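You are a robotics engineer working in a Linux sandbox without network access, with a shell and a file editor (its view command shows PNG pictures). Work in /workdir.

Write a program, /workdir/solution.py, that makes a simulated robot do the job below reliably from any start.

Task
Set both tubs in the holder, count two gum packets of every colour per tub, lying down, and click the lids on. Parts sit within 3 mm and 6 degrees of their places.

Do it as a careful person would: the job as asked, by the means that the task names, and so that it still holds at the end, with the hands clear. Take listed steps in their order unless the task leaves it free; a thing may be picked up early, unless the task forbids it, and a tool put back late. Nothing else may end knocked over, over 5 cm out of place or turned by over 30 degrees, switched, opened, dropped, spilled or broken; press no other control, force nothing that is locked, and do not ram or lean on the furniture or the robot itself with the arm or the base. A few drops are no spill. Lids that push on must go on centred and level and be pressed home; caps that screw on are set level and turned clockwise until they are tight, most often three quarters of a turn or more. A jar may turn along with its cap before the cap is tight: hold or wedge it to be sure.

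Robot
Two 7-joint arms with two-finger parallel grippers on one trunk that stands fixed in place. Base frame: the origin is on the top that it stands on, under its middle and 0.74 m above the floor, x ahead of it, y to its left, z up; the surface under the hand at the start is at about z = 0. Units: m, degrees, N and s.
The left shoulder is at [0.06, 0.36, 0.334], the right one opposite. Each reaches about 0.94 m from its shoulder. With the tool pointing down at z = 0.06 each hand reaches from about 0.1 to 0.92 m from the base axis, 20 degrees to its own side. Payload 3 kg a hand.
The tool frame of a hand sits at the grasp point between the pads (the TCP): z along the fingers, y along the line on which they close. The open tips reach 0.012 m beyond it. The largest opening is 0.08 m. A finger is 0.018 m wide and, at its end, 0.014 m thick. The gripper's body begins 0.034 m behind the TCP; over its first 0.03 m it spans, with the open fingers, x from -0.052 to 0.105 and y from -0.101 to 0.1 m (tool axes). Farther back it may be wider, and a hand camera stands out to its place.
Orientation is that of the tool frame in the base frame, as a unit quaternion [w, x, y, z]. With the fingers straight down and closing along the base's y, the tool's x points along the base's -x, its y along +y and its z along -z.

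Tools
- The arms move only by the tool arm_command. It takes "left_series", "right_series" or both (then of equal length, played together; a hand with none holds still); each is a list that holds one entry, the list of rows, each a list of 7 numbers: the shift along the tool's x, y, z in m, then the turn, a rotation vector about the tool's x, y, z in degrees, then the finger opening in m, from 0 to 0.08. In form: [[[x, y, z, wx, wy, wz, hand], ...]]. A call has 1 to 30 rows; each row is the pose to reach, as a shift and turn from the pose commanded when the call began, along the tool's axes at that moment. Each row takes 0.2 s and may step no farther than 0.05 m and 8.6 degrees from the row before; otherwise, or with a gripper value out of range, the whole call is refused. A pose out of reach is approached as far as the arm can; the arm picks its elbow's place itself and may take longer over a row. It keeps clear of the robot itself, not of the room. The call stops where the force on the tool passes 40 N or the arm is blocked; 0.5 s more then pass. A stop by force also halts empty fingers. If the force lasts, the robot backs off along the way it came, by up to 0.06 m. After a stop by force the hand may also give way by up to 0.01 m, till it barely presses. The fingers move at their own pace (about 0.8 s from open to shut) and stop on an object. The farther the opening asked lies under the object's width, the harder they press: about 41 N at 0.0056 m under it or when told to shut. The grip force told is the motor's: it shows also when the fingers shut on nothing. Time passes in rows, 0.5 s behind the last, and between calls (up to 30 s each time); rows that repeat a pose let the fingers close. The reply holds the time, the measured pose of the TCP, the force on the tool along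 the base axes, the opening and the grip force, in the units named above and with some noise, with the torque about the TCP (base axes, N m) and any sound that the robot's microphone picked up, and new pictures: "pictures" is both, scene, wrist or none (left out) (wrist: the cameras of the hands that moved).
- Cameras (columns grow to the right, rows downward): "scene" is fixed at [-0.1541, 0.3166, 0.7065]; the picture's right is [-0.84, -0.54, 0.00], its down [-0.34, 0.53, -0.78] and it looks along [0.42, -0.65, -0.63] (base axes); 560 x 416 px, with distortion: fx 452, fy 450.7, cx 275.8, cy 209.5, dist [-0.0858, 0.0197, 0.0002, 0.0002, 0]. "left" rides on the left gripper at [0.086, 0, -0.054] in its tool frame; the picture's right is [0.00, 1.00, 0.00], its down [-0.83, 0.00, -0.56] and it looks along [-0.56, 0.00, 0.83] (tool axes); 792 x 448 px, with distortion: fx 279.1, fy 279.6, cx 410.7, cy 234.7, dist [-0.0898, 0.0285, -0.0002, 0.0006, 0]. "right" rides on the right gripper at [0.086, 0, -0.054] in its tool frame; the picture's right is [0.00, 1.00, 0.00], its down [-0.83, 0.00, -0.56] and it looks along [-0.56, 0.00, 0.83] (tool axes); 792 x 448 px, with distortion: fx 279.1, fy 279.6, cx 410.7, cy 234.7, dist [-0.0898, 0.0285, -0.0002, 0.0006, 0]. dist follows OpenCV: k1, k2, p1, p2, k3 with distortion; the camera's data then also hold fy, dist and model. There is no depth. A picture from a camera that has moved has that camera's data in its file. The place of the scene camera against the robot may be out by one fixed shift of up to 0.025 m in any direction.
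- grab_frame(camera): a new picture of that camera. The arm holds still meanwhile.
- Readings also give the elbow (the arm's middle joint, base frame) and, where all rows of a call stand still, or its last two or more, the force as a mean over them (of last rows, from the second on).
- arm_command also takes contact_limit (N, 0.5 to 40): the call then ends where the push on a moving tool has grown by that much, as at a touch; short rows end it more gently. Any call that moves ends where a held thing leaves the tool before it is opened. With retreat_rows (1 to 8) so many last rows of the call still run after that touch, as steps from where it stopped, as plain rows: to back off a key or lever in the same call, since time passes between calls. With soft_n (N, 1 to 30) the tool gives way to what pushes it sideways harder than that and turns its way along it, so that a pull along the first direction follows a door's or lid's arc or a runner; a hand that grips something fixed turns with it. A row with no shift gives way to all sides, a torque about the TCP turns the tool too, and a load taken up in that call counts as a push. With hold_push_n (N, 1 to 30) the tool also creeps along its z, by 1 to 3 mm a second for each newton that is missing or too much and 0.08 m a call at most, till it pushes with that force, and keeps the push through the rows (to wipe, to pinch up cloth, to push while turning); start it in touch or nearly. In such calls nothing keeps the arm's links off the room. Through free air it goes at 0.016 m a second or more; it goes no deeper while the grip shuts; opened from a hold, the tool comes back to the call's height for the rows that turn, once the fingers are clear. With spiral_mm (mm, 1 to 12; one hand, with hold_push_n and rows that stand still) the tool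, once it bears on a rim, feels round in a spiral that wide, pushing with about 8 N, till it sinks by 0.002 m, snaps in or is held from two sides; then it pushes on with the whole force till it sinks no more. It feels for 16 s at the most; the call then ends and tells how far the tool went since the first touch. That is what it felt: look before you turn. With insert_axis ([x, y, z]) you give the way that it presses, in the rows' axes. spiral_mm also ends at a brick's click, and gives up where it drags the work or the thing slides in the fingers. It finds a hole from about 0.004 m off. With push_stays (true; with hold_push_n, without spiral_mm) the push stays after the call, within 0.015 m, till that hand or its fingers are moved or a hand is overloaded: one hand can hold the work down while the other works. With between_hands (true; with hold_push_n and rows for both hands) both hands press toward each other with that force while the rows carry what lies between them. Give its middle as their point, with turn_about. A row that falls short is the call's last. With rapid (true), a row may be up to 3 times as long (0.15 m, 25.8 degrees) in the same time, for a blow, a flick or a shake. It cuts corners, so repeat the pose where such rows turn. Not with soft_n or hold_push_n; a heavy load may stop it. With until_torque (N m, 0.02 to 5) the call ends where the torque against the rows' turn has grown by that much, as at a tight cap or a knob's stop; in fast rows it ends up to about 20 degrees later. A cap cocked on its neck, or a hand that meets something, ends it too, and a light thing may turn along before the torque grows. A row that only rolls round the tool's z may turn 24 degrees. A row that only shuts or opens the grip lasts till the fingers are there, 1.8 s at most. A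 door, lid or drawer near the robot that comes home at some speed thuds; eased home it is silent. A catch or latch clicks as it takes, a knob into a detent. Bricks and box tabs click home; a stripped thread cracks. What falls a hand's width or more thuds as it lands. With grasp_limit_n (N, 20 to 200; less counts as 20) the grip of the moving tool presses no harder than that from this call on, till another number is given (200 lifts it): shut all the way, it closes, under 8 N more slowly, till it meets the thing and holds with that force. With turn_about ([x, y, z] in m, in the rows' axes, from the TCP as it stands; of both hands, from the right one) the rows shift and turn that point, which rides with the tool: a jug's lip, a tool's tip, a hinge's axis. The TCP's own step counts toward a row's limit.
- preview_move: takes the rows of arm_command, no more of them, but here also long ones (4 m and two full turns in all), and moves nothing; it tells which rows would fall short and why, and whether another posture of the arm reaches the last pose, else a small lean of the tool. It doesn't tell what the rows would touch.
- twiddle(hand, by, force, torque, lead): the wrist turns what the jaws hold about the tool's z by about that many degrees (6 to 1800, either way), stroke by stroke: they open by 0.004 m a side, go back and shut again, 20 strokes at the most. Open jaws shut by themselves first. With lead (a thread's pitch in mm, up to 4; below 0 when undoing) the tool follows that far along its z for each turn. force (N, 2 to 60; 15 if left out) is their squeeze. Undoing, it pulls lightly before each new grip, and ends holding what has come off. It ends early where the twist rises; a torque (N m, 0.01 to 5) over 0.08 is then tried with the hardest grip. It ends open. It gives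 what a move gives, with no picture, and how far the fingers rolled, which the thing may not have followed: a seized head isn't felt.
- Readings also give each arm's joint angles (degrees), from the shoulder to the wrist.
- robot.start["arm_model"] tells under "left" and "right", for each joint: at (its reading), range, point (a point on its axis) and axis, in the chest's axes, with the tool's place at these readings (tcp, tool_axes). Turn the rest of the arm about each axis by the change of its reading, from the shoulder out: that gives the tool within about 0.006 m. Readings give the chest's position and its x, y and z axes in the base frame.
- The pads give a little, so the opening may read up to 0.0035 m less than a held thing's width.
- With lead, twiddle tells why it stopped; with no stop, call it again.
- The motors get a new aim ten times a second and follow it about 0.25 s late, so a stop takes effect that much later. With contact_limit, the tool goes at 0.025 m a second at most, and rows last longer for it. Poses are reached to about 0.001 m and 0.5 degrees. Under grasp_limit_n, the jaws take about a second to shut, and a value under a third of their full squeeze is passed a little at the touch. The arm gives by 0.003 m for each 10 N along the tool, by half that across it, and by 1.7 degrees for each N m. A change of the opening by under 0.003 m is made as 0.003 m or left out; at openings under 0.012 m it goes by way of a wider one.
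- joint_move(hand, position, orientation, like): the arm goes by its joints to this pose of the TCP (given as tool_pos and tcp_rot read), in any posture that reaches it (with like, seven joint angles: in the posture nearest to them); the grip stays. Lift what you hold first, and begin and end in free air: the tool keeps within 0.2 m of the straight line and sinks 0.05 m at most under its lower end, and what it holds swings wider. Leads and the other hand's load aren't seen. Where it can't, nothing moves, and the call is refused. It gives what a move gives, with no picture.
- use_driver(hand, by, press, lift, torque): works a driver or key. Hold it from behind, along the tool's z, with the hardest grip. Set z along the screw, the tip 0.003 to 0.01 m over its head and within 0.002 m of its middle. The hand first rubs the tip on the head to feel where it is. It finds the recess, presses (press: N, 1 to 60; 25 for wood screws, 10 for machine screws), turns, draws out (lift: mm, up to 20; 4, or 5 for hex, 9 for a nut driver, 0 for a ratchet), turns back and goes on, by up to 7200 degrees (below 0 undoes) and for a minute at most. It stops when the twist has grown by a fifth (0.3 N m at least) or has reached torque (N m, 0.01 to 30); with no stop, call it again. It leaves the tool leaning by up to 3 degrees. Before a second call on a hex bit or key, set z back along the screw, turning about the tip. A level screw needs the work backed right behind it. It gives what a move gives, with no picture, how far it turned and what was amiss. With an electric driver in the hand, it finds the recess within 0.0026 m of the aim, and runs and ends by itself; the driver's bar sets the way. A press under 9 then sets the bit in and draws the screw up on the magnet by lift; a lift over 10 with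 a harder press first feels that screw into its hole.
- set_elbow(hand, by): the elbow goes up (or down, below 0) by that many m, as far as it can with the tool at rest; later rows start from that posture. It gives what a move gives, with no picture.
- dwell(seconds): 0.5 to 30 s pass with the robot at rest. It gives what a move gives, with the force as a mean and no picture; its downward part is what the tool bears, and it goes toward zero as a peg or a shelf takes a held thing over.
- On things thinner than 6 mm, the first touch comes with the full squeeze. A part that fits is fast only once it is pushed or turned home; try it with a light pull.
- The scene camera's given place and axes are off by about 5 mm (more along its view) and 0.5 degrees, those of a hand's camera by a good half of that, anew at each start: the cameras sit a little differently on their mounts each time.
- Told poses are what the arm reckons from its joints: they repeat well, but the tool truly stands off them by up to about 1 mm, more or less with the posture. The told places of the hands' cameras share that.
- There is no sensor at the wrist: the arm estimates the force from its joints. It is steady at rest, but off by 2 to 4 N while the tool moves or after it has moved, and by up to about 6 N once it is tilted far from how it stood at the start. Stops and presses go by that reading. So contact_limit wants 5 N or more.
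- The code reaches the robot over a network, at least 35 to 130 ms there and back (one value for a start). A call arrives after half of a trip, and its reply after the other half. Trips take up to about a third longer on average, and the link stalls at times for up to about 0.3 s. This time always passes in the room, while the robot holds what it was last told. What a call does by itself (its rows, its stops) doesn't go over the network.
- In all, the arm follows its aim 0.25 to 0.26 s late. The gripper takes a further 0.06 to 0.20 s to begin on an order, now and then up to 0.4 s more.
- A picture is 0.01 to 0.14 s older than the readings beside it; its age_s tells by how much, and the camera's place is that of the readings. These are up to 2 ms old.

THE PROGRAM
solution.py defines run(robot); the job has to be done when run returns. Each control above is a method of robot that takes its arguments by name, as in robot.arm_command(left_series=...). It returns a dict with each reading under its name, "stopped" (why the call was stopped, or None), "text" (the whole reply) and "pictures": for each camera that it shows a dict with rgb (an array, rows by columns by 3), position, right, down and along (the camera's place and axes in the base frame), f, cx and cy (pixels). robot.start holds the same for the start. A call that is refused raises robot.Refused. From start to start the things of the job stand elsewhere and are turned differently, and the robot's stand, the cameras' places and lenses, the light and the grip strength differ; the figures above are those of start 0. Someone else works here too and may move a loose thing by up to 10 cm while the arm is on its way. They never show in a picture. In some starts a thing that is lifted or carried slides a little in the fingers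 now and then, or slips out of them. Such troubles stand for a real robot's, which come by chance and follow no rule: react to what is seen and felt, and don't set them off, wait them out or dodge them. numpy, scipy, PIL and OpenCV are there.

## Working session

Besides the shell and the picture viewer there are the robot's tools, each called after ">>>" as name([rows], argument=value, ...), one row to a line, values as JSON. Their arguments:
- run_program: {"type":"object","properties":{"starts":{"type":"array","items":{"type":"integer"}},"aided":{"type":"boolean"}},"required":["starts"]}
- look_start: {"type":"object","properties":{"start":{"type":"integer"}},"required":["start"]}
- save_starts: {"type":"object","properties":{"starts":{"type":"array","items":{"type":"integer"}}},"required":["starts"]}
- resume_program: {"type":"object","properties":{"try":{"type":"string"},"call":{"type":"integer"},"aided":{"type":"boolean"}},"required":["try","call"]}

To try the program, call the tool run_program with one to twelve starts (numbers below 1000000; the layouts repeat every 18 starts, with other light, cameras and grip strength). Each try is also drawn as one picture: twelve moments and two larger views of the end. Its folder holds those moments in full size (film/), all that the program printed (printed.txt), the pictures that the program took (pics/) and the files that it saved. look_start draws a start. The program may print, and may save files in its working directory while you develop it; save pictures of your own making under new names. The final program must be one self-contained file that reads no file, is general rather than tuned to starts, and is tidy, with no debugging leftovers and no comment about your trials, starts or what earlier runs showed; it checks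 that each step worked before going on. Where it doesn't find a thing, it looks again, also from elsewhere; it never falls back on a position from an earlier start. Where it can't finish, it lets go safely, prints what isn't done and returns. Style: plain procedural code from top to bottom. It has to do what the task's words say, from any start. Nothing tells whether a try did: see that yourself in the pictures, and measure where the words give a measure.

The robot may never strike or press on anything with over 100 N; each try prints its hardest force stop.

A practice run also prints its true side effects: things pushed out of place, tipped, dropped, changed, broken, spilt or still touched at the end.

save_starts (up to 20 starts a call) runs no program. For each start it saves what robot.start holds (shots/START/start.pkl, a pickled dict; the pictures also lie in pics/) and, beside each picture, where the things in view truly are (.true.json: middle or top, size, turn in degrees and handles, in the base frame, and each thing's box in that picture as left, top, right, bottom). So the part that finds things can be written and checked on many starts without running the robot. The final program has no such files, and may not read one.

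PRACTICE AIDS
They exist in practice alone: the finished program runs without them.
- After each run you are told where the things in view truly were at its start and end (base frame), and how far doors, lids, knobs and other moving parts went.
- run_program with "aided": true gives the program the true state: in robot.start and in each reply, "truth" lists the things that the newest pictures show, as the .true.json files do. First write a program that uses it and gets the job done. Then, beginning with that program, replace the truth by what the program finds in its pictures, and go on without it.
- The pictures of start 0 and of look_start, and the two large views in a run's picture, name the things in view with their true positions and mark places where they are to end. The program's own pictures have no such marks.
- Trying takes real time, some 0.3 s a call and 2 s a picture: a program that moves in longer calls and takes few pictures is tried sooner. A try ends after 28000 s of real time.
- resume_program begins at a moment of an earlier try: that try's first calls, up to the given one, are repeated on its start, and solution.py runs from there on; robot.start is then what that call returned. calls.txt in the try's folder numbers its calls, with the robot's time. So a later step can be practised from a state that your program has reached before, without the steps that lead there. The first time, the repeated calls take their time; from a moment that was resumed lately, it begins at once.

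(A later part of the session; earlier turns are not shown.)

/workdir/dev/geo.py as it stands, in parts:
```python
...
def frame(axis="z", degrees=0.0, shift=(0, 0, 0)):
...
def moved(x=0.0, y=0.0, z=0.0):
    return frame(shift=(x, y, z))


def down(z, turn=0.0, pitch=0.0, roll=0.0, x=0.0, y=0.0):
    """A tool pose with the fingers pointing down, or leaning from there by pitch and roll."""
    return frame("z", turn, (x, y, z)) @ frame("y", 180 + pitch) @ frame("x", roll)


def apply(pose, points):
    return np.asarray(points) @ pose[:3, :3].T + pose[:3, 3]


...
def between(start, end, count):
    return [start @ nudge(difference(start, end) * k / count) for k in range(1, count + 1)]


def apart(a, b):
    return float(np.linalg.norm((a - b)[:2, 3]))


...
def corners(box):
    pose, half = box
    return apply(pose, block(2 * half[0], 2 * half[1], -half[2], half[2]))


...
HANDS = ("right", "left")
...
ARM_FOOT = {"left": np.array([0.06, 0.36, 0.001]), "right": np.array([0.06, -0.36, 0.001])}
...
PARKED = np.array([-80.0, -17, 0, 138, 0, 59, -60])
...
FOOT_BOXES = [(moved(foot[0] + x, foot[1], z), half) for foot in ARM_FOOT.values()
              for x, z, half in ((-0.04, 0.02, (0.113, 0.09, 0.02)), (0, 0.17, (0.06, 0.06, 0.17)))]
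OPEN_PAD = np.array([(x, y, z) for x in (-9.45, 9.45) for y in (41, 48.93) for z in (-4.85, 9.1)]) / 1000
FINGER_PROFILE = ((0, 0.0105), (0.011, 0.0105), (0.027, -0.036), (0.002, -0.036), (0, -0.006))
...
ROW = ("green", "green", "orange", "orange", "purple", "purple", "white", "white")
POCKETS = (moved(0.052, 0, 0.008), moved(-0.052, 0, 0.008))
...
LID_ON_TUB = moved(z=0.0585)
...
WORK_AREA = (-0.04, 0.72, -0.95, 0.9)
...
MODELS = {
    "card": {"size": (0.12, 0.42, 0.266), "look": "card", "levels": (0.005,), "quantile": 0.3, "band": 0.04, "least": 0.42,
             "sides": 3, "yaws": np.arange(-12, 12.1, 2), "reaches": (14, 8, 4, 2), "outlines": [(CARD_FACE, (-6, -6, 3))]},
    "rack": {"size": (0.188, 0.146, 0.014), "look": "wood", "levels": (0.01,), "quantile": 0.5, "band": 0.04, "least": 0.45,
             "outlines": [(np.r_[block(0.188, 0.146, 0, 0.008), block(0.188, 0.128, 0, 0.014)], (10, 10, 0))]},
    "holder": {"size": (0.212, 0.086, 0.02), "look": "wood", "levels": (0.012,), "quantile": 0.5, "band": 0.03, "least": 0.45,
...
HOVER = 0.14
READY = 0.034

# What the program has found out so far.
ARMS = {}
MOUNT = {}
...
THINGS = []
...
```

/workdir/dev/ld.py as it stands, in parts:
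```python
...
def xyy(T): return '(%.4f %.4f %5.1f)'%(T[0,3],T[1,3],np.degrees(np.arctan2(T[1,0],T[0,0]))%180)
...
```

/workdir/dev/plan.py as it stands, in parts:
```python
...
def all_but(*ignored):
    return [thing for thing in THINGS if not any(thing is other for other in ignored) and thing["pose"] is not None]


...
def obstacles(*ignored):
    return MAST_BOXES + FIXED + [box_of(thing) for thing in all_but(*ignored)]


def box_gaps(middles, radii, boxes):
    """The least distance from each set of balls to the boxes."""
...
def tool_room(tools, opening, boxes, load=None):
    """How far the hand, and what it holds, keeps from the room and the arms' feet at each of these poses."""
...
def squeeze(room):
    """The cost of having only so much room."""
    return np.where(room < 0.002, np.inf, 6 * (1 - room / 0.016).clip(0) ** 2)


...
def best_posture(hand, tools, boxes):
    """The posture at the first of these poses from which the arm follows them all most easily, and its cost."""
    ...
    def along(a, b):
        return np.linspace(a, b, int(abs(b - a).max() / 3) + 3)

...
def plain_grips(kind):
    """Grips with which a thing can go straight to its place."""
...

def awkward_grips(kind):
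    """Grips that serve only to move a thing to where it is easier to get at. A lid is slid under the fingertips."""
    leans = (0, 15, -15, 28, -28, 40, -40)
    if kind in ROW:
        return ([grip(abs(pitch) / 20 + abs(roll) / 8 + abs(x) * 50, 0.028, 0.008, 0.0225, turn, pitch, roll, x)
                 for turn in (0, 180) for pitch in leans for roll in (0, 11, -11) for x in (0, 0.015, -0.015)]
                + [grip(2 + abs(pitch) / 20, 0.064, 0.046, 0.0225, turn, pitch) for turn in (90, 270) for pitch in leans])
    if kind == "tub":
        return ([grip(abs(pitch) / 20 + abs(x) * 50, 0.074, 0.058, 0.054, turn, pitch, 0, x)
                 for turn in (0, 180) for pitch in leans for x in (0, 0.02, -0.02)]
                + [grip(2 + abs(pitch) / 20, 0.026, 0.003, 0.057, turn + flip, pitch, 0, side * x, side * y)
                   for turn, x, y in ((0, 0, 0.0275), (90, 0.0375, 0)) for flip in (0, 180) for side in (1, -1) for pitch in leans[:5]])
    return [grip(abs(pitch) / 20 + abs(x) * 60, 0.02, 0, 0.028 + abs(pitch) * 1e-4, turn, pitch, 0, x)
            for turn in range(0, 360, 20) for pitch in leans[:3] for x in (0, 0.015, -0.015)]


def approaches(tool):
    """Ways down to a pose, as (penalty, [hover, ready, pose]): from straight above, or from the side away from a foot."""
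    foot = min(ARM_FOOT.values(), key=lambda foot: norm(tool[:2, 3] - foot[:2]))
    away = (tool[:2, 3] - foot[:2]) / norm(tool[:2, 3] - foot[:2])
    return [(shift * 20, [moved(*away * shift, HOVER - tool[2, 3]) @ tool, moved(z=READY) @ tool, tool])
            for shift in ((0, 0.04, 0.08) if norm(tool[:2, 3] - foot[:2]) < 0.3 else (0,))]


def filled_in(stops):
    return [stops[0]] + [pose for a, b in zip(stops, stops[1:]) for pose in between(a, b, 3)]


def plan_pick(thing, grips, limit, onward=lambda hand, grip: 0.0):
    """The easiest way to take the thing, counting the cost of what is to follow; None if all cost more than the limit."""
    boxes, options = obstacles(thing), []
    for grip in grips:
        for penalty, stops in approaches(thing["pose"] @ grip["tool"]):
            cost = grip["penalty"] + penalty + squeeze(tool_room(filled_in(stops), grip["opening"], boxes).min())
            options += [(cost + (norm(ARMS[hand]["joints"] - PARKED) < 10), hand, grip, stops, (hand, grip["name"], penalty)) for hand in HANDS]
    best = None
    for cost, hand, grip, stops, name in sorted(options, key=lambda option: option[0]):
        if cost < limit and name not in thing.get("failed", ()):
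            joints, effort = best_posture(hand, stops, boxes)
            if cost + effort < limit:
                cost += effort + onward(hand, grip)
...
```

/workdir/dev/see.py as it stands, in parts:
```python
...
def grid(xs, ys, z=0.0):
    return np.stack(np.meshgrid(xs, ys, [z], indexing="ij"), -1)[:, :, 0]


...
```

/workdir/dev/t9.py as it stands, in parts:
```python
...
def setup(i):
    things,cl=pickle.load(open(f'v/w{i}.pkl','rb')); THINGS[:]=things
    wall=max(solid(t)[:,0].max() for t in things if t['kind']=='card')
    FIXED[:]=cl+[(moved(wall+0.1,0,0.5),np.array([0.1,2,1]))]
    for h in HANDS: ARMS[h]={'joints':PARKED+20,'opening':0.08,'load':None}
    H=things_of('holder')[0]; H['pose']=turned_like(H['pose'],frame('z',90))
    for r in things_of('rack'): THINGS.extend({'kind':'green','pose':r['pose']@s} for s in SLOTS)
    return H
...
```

```bash
cd /workdir; python3 - <<'E'
s=open('dev/plan.py').read()
head=s[:s.index('def awkward_grips')]
tail='''def awkward_grips(kind):
    """Grips that serve only to move a thing to where it is easier to get at. Flat things are slid under the fingertips."""
    leans = (0, 15, -15, 28, -28, 40, -40)
    if kind in ROW:
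        return ([grip(abs(pitch) / 20 + abs(roll) / 8 + abs(x) * 50, 0.028, 0.008, 0.0225, turn, pitch, roll, x)
                 for turn in (0, 180) for pitch in leans for roll in (0, 11, -11) for x in (0, 0.015, -0.015)]
                + [grip(2 + abs(pitch) / 20, 0.064, 0.046, 0.0225, turn, pitch) for turn in (90, 270) for pitch in leans])
    if kind == "tub":
        return ([grip(abs(pitch) / 20 + abs(x) * 50, 0.074, 0.058, 0.054, turn, pitch, 0, x)
                 for turn in (0, 180) for pitch in leans for x in (0, 0.02, -0.02)]
                + [grip(2 + abs(pitch) / 20, 0.026, 0.003, 0.057, turn + flip, pitch, 0, side * x, side * y)
                   for turn, x, y in ((0, 0, 0.0275), (90, 0.0375, 0)) for flip in (0, 180) for side in (1, -1) for pitch in leans[:5]])
    if kind == "lid":
        return [grip(abs(pitch) / 10 + abs(x) * 60, 0.02, 0, 0.028, turn, pitch, 0, x)
                for turn in range(0, 360, 20) for pitch in leans[:3] for x in (0, 0.015, -0.015)]
    spots = [(0.06, 0, x, 0) for x in (0, 0.046, -0.046)] + [(0.032, 90, x, y) for x in (0.023, -0.023, 0.069, -0.069) for y in (0.039, -0.039)]
    return [grip(abs(pitch) / 10 + np.hypot(x, y) * 30, opening, 0, 0.026, turn + flip, pitch, 0, x, y)
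            for opening, turn, x, y in spots for flip in (0, 180) for pitch in leans[:3]]


def approaches(tool):
    """Ways down to a pose, as (penalty, [hover, ready, pose]): from straight above, or from the side away from a foot."""
    foot = min(ARM_FOOT.values(), key=lambda foot: norm(tool[:2, 3] - foot[:2]))
    away = (tool[:2, 3] - foot[:2]) / norm(tool[:2, 3] - foot[:2])
    return [(shift * 20, [moved(*away * shift, max(HOVER - tool[2, 3], 0.07)) @ tool, moved(z=READY) @ tool, tool])
            for shift in ((0, 0.04, 0.08) if norm(tool[:2, 3] - foot[:2]) < 0.3 else (0,))]


def filled_in(stops):
    return [stops[0]] + [pose for a, b in zip(stops, stops[1:]) for pose in between(a, b, 3)]


def hand_change(hand):
    return float(norm(ARMS[hand]["joints"] - PARKED) < 10)


def plan_pick(thing, grips, limit, onward):
    """The easiest way to take the thing, counting the cost of what is to follow; None if all cost more than the limit."""
    boxes, options, later = obstacles(thing), [], {}
    for grip in grips:
        for penalty, stops in approaches(thing["pose"] @ grip["tool"]):
            cost = grip["penalty"] + penalty + squeeze(tool_room(filled_in(stops), grip["opening"], boxes).min())
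            options += [(cost + hand_change(hand), hand, grip, stops, (hand, grip["name"], penalty)) for hand in HANDS]
    best = None
    for cost, hand, grip, stops, name in sorted(options, key=lambda option: option[0]):
        held = (hand, grip["hold"].tobytes())
        if cost + later.get(held, 0) < limit and name not in thing.get("failed", ()):
            joints, effort = best_posture(hand, stops, boxes)
            if cost + effort < limit and held not in later:
                later[held] = onward(hand, grip)
            cost += effort + later.get(held, 0)
            if cost < limit:
                limit, best = cost, {"thing": thing, "hand": hand, "grip": grip, "stops": stops, "joints": joints, "name": name, "cost": cost}
    return best


def plan_put(hand, thing, hold, goal):
    """The easier of the two ways round to bring a held thing down on the goal."""
    boxes = obstacles(thing, *goal["touches"])
    ways = []
    for turn in (0, 180):
        tool = goal["pose"] @ frame("z", turn) @ inv(hold)
        stops = [moved(z=max(goal["hover"] - tool[2, 3], 0.04)) @ tool, tool]
        cost = squeeze(tool_room(filled_in(stops), goal["opening"], boxes).min())
        joints, effort = best_posture(hand, stops, boxes) if np.isfinite(cost) else (None, np.inf)
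        ways.append({"turn": turn, "joints": joints, "cost": float(cost + effort)})
    return min(ways, key=lambda way: way["cost"])


def plan_delivery(things, goals, limit):
    """The easiest way to bring one of the things straight to one of the goals."""
    best = None
    for thing in things:
        for goal in goals:
            way = plan_pick(thing, plain_grips(thing["kind"]), limit, lambda hand, grip: plan_put(hand, thing, grip["hold"], goal)["cost"])
            if way:
                limit, best = way["cost"], {**way, "goal": goal}
    return best


def place(thing, pose):
    """Notes a thing's new pose; what stands on it goes along."""
    for rider in THINGS:
        if rider.get("on") is thing:
            place(rider, pose @ inv(thing["pose"]) @ rider["pose"])
    thing["pose"] = pose


def table_room(thing, poses):
    """How far the thing would keep from the others and from the table's edge at each of these poses."""
    length, width, height = MODELS[thing["kind"]]["size"]
    points = grid(np.linspace(-length, length, 13) / 2, np.linspace(-width, width, 11) / 2, height / 2).reshape(-1, 3)
    points = np.array([apply(pose, points) for pose in poses])
    riders = [other for other in THINGS if other.get("on") is thing]
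    return np.minimum(box_gaps(points, 0, obstacles(thing, *riders) + FOOT_BOXES), points[..., 0].min(1) - WORK_AREA[0])


def free_places(thing):
    """Poses to which the thing can be slid or carried, the nearest first."""
    pose = thing["pose"]
    if thing["kind"] in SLID:
        steps = [(far + abs(turn) * 0.0008, moved(*apply(frame("z", way), (far, 0, 0))) @ pose @ frame("z", turn))
                 for far in (0.02, 0.035, 0.055, 0.08, 0.12, 0.17) for way in range(0, 360, 30) for turn in (0, 18, -18, 40, -40)]
        least = min(table_room(thing, [pose])[0] - 0.001, 0.006)
        return [goal for _, goal in sorted(steps, key=lambda step: step[0]) if table_room(thing, between(pose, goal, 6)).min() > least]
    spots = [frame("z", turn, (x, y, 0)) for x in np.arange(0.2, 0.6, 0.05) for y in np.arange(-0.7, 0.7, 0.05) for turn in (0, 90, 45, 135)]
    return sorted((spot for spot, room in zip(spots, table_room(thing, spots)) if room > 0.03), key=lambda spot: apart(spot, pose))[::3]


def plan_shift(thing, pose):
    """The easiest way to slide or carry the thing to this pose on the table."""
    start, boxes = thing["pose"], obstacles(thing)

    def carried(hand, grip):
        return plan_put(hand, thing, grip["hold"], {"pose": pose, "touches": [], "opening": grip["opening"], "hover": HOVER})["cost"]

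    def slid(hand, grip):
        tools = [step @ grip["tool"] for step in [start] + between(start, pose, 3)]
        tools.append(moved(z=READY) @ tools[-1])
        cost = squeeze(tool_room(tools, grip["opening"], still).min())
        return cost + (best_posture(hand, tools[::-1], boxes)[1] if np.isfinite(cost) else 0)

    still = obstacles(thing, *[other for other in THINGS if other.get("on") is thing])
    way = plan_pick(thing, awkward_grips(thing["kind"]), HARD, slid if thing["kind"] in SLID else carried)
    return way and {**way, "to": pose}


def plan_easing(thing, goals):
    """A way to move the thing, or the rack that it stands in, so that it can then be brought to one of the goals."""
    for mover in [thing["on"], thing] if thing.get("on") else [thing]:
        start, tries = mover["pose"], 0
        if not plan_pick(mover, awkward_grips(mover["kind"]), HARD, lambda hand, grip: 0):
            continue
        for pose in free_places(mover)[:150]:
            place(mover, pose)
            helps = plan_delivery([{**thing, "failed": ()}] if False else [thing], goals, EASY - 3)
            place(mover, start)
            way = plan_shift(mover, pose) if helps else None
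            tries += bool(helps)
            if way:
                return way
            if tries > 12:
                break
    return None


def plan_looks(spot):
    """Postures from which a hand's camera sees this spot, the easiest first."""
    boxes, found = obstacles(), []
    tall = [box for box in boxes + FOOT_BOXES if corners(box)[:, 2].max() > 0.1]
    for turn in range(0, 360, 45):
        for back in (0.02, 0.1, 0.19):
            tool = frame("z", turn, (*spot[:2, 3], 0)) @ down(0.2, x=-back)
            sight = np.linspace(apply(tool, CAMERA), spot[:3, 3] + (0, 0, 0.03), 12)
            if tool_room([tool], 0.08, boxes)[0] > 0.02 and box_gaps(sight[None], 0, tall)[0] > 0.015:
                for hand in HANDS:
                    joints, cost = best_posture(hand, [tool], boxes)
                    cost += back * 15 + hand_change(hand) * 2 + (0.5 if turn % 180 else 0)
                    found += [(cost + norm(joints - ARMS[hand]["joints"]) / 300, hand, joints, turn)] if np.isfinite(cost) else []
    best = {turn: (hand, joints) for _, hand, joints, turn in sorted(found, key=lambda look: -look[0])}
    return [best[turn] for turn in dict.fromkeys(look[3] for look in sorted(found, key=lambda look: look[0]))]
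'''
tail=tail.replace('[{**thing, "failed": ()}] if False else [thing]','[thing]')
open('dev/plan.py','w').write(head+tail)
g=open('dev/geo.py').read()
g=g.replace('READY = 0.034\n','READY = 0.034\nSLID = ("lid", "rack")\nEASY, HARD = 11, 25\n')
g=g.replace('OPEN_PAD =','CAMERA = (0.086, 0, -0.054)\nOPEN_PAD =')
open('dev/geo.py','w').write(g)
E
cat > dev/t4.py <<'E'
__name__='x'
exec(open('/workdir/dev/t9.py').read())
def sw(w): return w and '%s %.1f %s %s'%(w['hand'][0],w['cost'],w['name'][1],w['name'][2])
def do(things,goals):
    for k in range(3):
        t0=time.time(); w=plan_delivery(things,goals,EASY)
        if w: 
            if w['cost']>8: print('    ok',w['thing']['kind'],xyy(w['thing']['pose']),sw(w),'%.1fs'%(time.time()-t0))
            return w
        e=None
        for t in things:
            e=e or plan_easing(t,goals)
        if not e:
            w=plan_delivery(things,goals,HARD); print('    HARD',things[0]['kind'],xyy(things[0]['pose']),sw(w),'%.1fs'%(time.time()-t0)); return w or {'thing':things[0],'goal':goals[0]}
        print('    ease',e['thing']['kind'],xyy(e['thing']['pose']),'->',xyy(e['to']),'%.0f mm'%(1000*apart(e['to'],e['thing']['pose'])),sw(e),'%.1fs'%(time.time()-t0),flush=True)
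        place(e['thing'],e['to'])
for i in map(int,sys.argv[1:]):
    H=setup(i); K=things_of; print(i,flush=True); T0=time.time()
    for n,t in enumerate(K('green')): t['on']=K('rack')[n//8]
    goals=[{'pose':H['pose']@p,'touches':[H],'opening':0.08,'hover':0.15} for p in POCKETS]; tubs=K('tub')
    while goals:
        w=do(tubs,goals); w['thing']['pose']=w['goal']['pose']; goals=[g for g in goals if g is not w['goal']]; tubs=[t for t in tubs if t is not w['thing']]
    for n in range(16):
        goal={'pose':H['pose']@POCKETS[n%2]@frame('z',90,(0,0,.013)),'touches':[H,*K('tub')],'opening':0.012,'hover':0.125}
        w=do(K('green')[-1:],[goal]); THINGS[:]=all_but(w['thing'])
    goals=[{'pose':H['pose']@p@LID_ON_TUB,'touches':[H,*K('tub')],'opening':0.08,'hover':0.135} for p in POCKETS]; lids=K('lid')
    while goals:
        w=do(lids,goals); w['thing']['pose']=w['goal']['pose']; goals=[g for g in goals if g is not w['goal']]; lids=[t for t in lids if t is not w['thing']]
    print('    %.0fs'%(time.time()-T0))
E
export OMP_NUM_THREADS=1 OPENBLAS_NUM_THREADS=1; (timeout 560 python3 dev/t4.py 0 1 2 3 4 5 6 7 8 > v/o1.txt 2>&1 & timeout 560 python3 dev/t4.py 9 10 11 12 13 14 15 16 17 > v/o2.txt 2>&1; wait); cat v/o1.txt v/o2.txt
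```

```text
0
    ok green (0.2039 -0.6370  23.4) r 9.5 (0.028, 0, 8, -6, 0.0, 0.0) 0 0.3s
    ease rack (0.2305 -0.6004 113.4) -> (0.2405 -0.6177  95.4) 20 mm r 2.1 (0.06, 0, 0, 0, 0.046, 0) 0 20.1s
    ok green (0.1995 -0.5985   5.4) r 10.7 (0.028, 0, 8, 0, 0.0, 0.0) 0.8 1.2s
    ok green (0.2728 -0.5453   5.4) r 11.0 (0.028, 0, 8, 0, 0.0, 0.0) 0.8 0.9s
    ease green (0.1952 -0.5527   5.4) -> (0.3500 -0.6000  90.0) 162 mm r 6.8 (0.028, 0, 40, 0, 0, 0.0) 0 117.3s
    ease lid (0.5702 -0.0391  38.8) -> (0.5875 -0.0291  38.8) 20 mm r 0.1 (0.02, 260, 0, 0, 0, 0.0) 0 1.2s
    148s
1
    ease tub (0.4991 -0.0615  99.6) -> (0.4500 0.0500  90.0) 122 mm r 2.1 (0.026, 90, 0, 0, 0.0375, 0) 0 1.2s
    ease lid (0.4055 -0.0843  73.6) -> (0.4405 -0.0843  55.6) 35 mm r 0.2 (0.02, 100, 0, 0, 0, 0.0) 0 7.2s
    ease lid (0.4112 0.3761  55.0) -> (0.4312 0.3761  55.0) 20 mm l 0.5 (0.02, 40, 0, 0, 0, 0.0) 0 1.0s
    14s
2
    ease rack (0.2913 0.2770  78.7) -> (0.2913 0.2570  78.7) 20 mm r 2.2 (0.06, 0, 0, 0, 0, 0) 0 3.4s
    10s
3
    ok tub (0.2016 -0.3496 169.4) l 8.2 (0.08, 180, -10, 0, 0.01, 0.0) 0.8 1.4s
    ease lid (0.4051 0.1117  65.2) -> (0.4251 0.1117  47.2) 20 mm r 0.3 (0.02, 120, 0, 0, 0, 0.0) 0 1.8s
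    11s
4
    ease tub (0.5880 0.2557  28.5) -> (0.5500 0.2500 135.0) 38 mm l 2.0 (0.026, 270, 0, 0, 0.0375, 0) 0 1.2s
    7s
5
    ease rack (0.2329 -0.2906  80.3) -> (0.2529 -0.2906  80.3) 20 mm l 1.9 (0.06, 0, 0, 0, 0.046, 0) 0 2.6s
    ease rack (0.2529 -0.2906  80.3) -> (0.2729 -0.2906  80.3) 20 mm l 1.1 (0.06, 180, 0, 0, 0, 0) 0 1.4s
    ease lid (0.1412 0.0540  93.7) -> (0.1512 0.0714  93.7) 20 mm r 2.3 (0.02, 300, 0, 0, 0, 0.0) 0 1.3s
    12s
6
    ease rack (0.2050 -0.1631  65.1) -> (0.2250 -0.1631  47.1) 20 mm l 1.9 (0.032, 270, 0, 0, 0.023, -0.039) 0 2.8s
    ease rack (0.2250 -0.1631  47.1) -> (0.2250 -0.1431  47.1) 20 mm l 1.8 (0.032, 270, 0, 0, 0.023, -0.039) 0 1.5s
    ok green (0.2782 -0.5987  36.8) r 8.3 (0.028, 0, 8, 0, 0.0, 0.0) 0 0.2s
    ok green (0.2157 -0.6454  36.8) r 8.1 (0.028, 0, -8, 0, 0.0, 0.0) 0 0.2s
    ease rack (0.2332 -0.6036 126.8) -> (0.2507 -0.6339 108.8) 35 mm r 1.9 (0.06, 0, 0, 0, 0.046, 0) 0 35.7s
    ok green (0.2064 -0.6247  18.8) r 9.4 (0.028, 0, 8, 0, 0.0, 0.0) 0 0.3s
    ok green (0.2654 -0.5561  18.8) r 10.7 (0.028, 0, 8, 0, 0.0, 0.0) 0 0.6s
    ease rack (0.2507 -0.6339 108.8) -> (0.2332 -0.6642 148.8) 35 mm r 1.1 (0.06, 0, 0, 0, 0, 0) 0 70.5s
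    117s
7
    ease rack (0.2339 -0.6547  64.0) -> (0.2164 -0.6850  46.0) 35 mm r 2.4 (0.06, 0, 0, 0, 0, 0) 0 26.4s
    ease rack (0.2694 -0.1795 113.6) -> (0.2894 -0.1795 153.6) 20 mm l 2.2 (0.06, 0, 0, 0, 0, 0) 0 36.6s
    ok green (0.2926 -0.2247  63.6) r 10.0 (0.028, 180, -8, 0, 0.0, 0.0) 0 0.8s
    ok green (0.2514 -0.2042  63.6) r 9.6 (0.028, 0, -8, 0, 0.0, 0.0) 0 0.7s
    ok green (0.2102 -0.1838  63.6) r 9.2 (0.028, 180, 8, 0, 0.0, 0.0) 0 0.8s
    72s
8
    ok green (0.2210 -0.6154  36.2) r 10.1 (0.028, 180, 8, 0, 0.0, 0.0) 0 0.3s
    ease rack (0.2031 -0.6570 126.2) -> (0.2031 -0.6770  86.2) 20 mm r 1.4 (0.06, 0, 0, 0, 0, 0) 0 45.8s
    ok green (0.1688 -0.6055 176.2) r 9.5 (0.028, 180, -8, 0, 0.0, 0.0) 0.8 0.7s
    ease rack (0.2048 -0.1927 111.0) -> (0.3248 -0.1927 129.0) 120 mm l 2.2 (0.06, 180, 0, 0, 0, 0) 0 64.3s
    ok green (0.3089 -0.2351  39.0) r 8.4 (0.028, 0, 8, 0, 0.0, 0.0) 0 0.7s
    ok green (0.2800 -0.1993  39.0) r 9.0 (0.028, 180, -8, 0, 0.0, 0.0) 0 0.7s
    ok green (0.2511 -0.1635  39.0) r 9.0 (0.028, 180, -8, 0, 0.0, 0.0) 0 0.6s
    ease lid (0.6212 -0.7148 171.4) -> (0.6037 -0.7451 131.4) 35 mm r 2.7 (0.02, 100, -15, 0, 0, 0.0) 0 3.3s
    122s
9
    ok green (0.2909 -0.4582   0.1) r 8.1 (0.028, 180, 8, 0, 0.0, 0.0) 0 0.9s
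    ease rack (0.2717 0.1711  81.5) -> (0.2543 0.1811  81.5) 20 mm r 2.1 (0.06, 180, 0, 0, 0, 0) 0 2.6s
    ease rack (0.2543 0.1811  81.5) -> (0.2443 0.1638  81.5) 20 mm r 2.1 (0.06, 0, 0, 0, 0, 0) 0 4.3s
    15s
10
    ease rack (0.2377 -0.3650  83.7) -> (0.2577 -0.3650  83.7) 20 mm l 3.2 (0.032, 90, 0, 0, 0.023, -0.039) 0 2.7s
    ok green (0.2113 -0.4293 173.7) l 9.2 (0.028, 0, -8, -11, 0.0, 0.0) 0.8 0.8s
    11s
11
    5s
12
    ease rack (0.2257 -0.3583  89.4) -> (0.2430 -0.3483 107.4) 20 mm l 3.2 (0.032, 270, 0, 0, -0.023, 0.039) 0 5.2s
    ease rack (0.2430 -0.3483 107.4) -> (0.2630 -0.3483 107.4) 20 mm l 1.9 (0.032, 90, 0, 0, 0.023, 0.039) 0 1.7s
    12s
13
    ok green (0.2085 -0.4129 160.2) l 8.4 (0.028, 0, -8, -6, 0.0, 0.0) 0.8 0.6s
    ease rack (0.2219 -0.4910  70.2) -> (0.2522 -0.4735  52.2) 35 mm r 8.1 (0.032, 270, 15, 0, -0.069, -0.039) 0 30.4s
    ease rack (0.2522 -0.4735  52.2) -> (0.2522 -0.4535  70.2) 20 mm r 8.0 (0.032, 90, -15, 0, -0.069, -0.039) 0 21.9s
    ok green (0.2077 -0.4620 160.2) r 9.5 (0.028, 0, 0, -6, 0.0, 0.0) 0 0.6s
    ease rack (0.2522 -0.4535  70.2) -> (0.3072 -0.4535  70.2) 55 mm l 7.1 (0.06, 0, 15, 0, 0.046, 0) 0 44.9s
    ease lid (0.5292 -0.0196   4.1) -> (0.5192 -0.0023 166.1) 20 mm r 1.6 (0.02, 300, 0, 0, -0.015, 0.0) 0 2.2s
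    108s
14
    ok green (0.2477 -0.4555   0.5) r 9.9 (0.028, 180, 8, 0, 0.0, 0.0) 0 1.5s
    9s
15
    ease rack (0.1761 0.1929 102.9) -> (0.1961 0.1929  84.9) 20 mm r 1.9 (0.032, 90, 0, 0, 0.023, 0.039) 0 4.6s
    ease rack (0.1961 0.1929  84.9) -> (0.2161 0.1929  84.9) 20 mm r 0.6 (0.06, 180, 0, 0, 0, 0) 0 4.3s
    ease rack (0.2608 -0.3647  58.5) -> (0.2808 -0.3647  58.5) 20 mm l 1.9 (0.032, 90, 0, 0, 0.023, -0.039) 0 3.5s
    22s
16
    ok green (0.1025 0.1133 176.9) l 10.4 (0.028, 0, 8, 11, 0.0, 0.0) 0 1.0s
    ease rack (0.1451 0.1801  86.9) -> (0.1651 0.1801  68.9) 20 mm r 2.0 (0.032, 270, 0, 0, 0.023, 0.039) 0 6.1s
    ease rack (0.1651 0.1801  68.9) -> (0.1851 0.1801  50.9) 20 mm r 0.6 (0.06, 0, 0, 0, 0, 0) 0 6.2s
    ok green (0.2032 -0.2395   7.5) l 8.1 (0.028, 180, -8, 11, 0.0, 0.0) 0.8 0.2s
    23s
17
    ease rack (0.3015 0.2734  78.7) -> (0.2915 0.2561  78.7) 20 mm r 2.1 (0.06, 180, 0, 0, 0, 0) 0 2.5s
    6s
```

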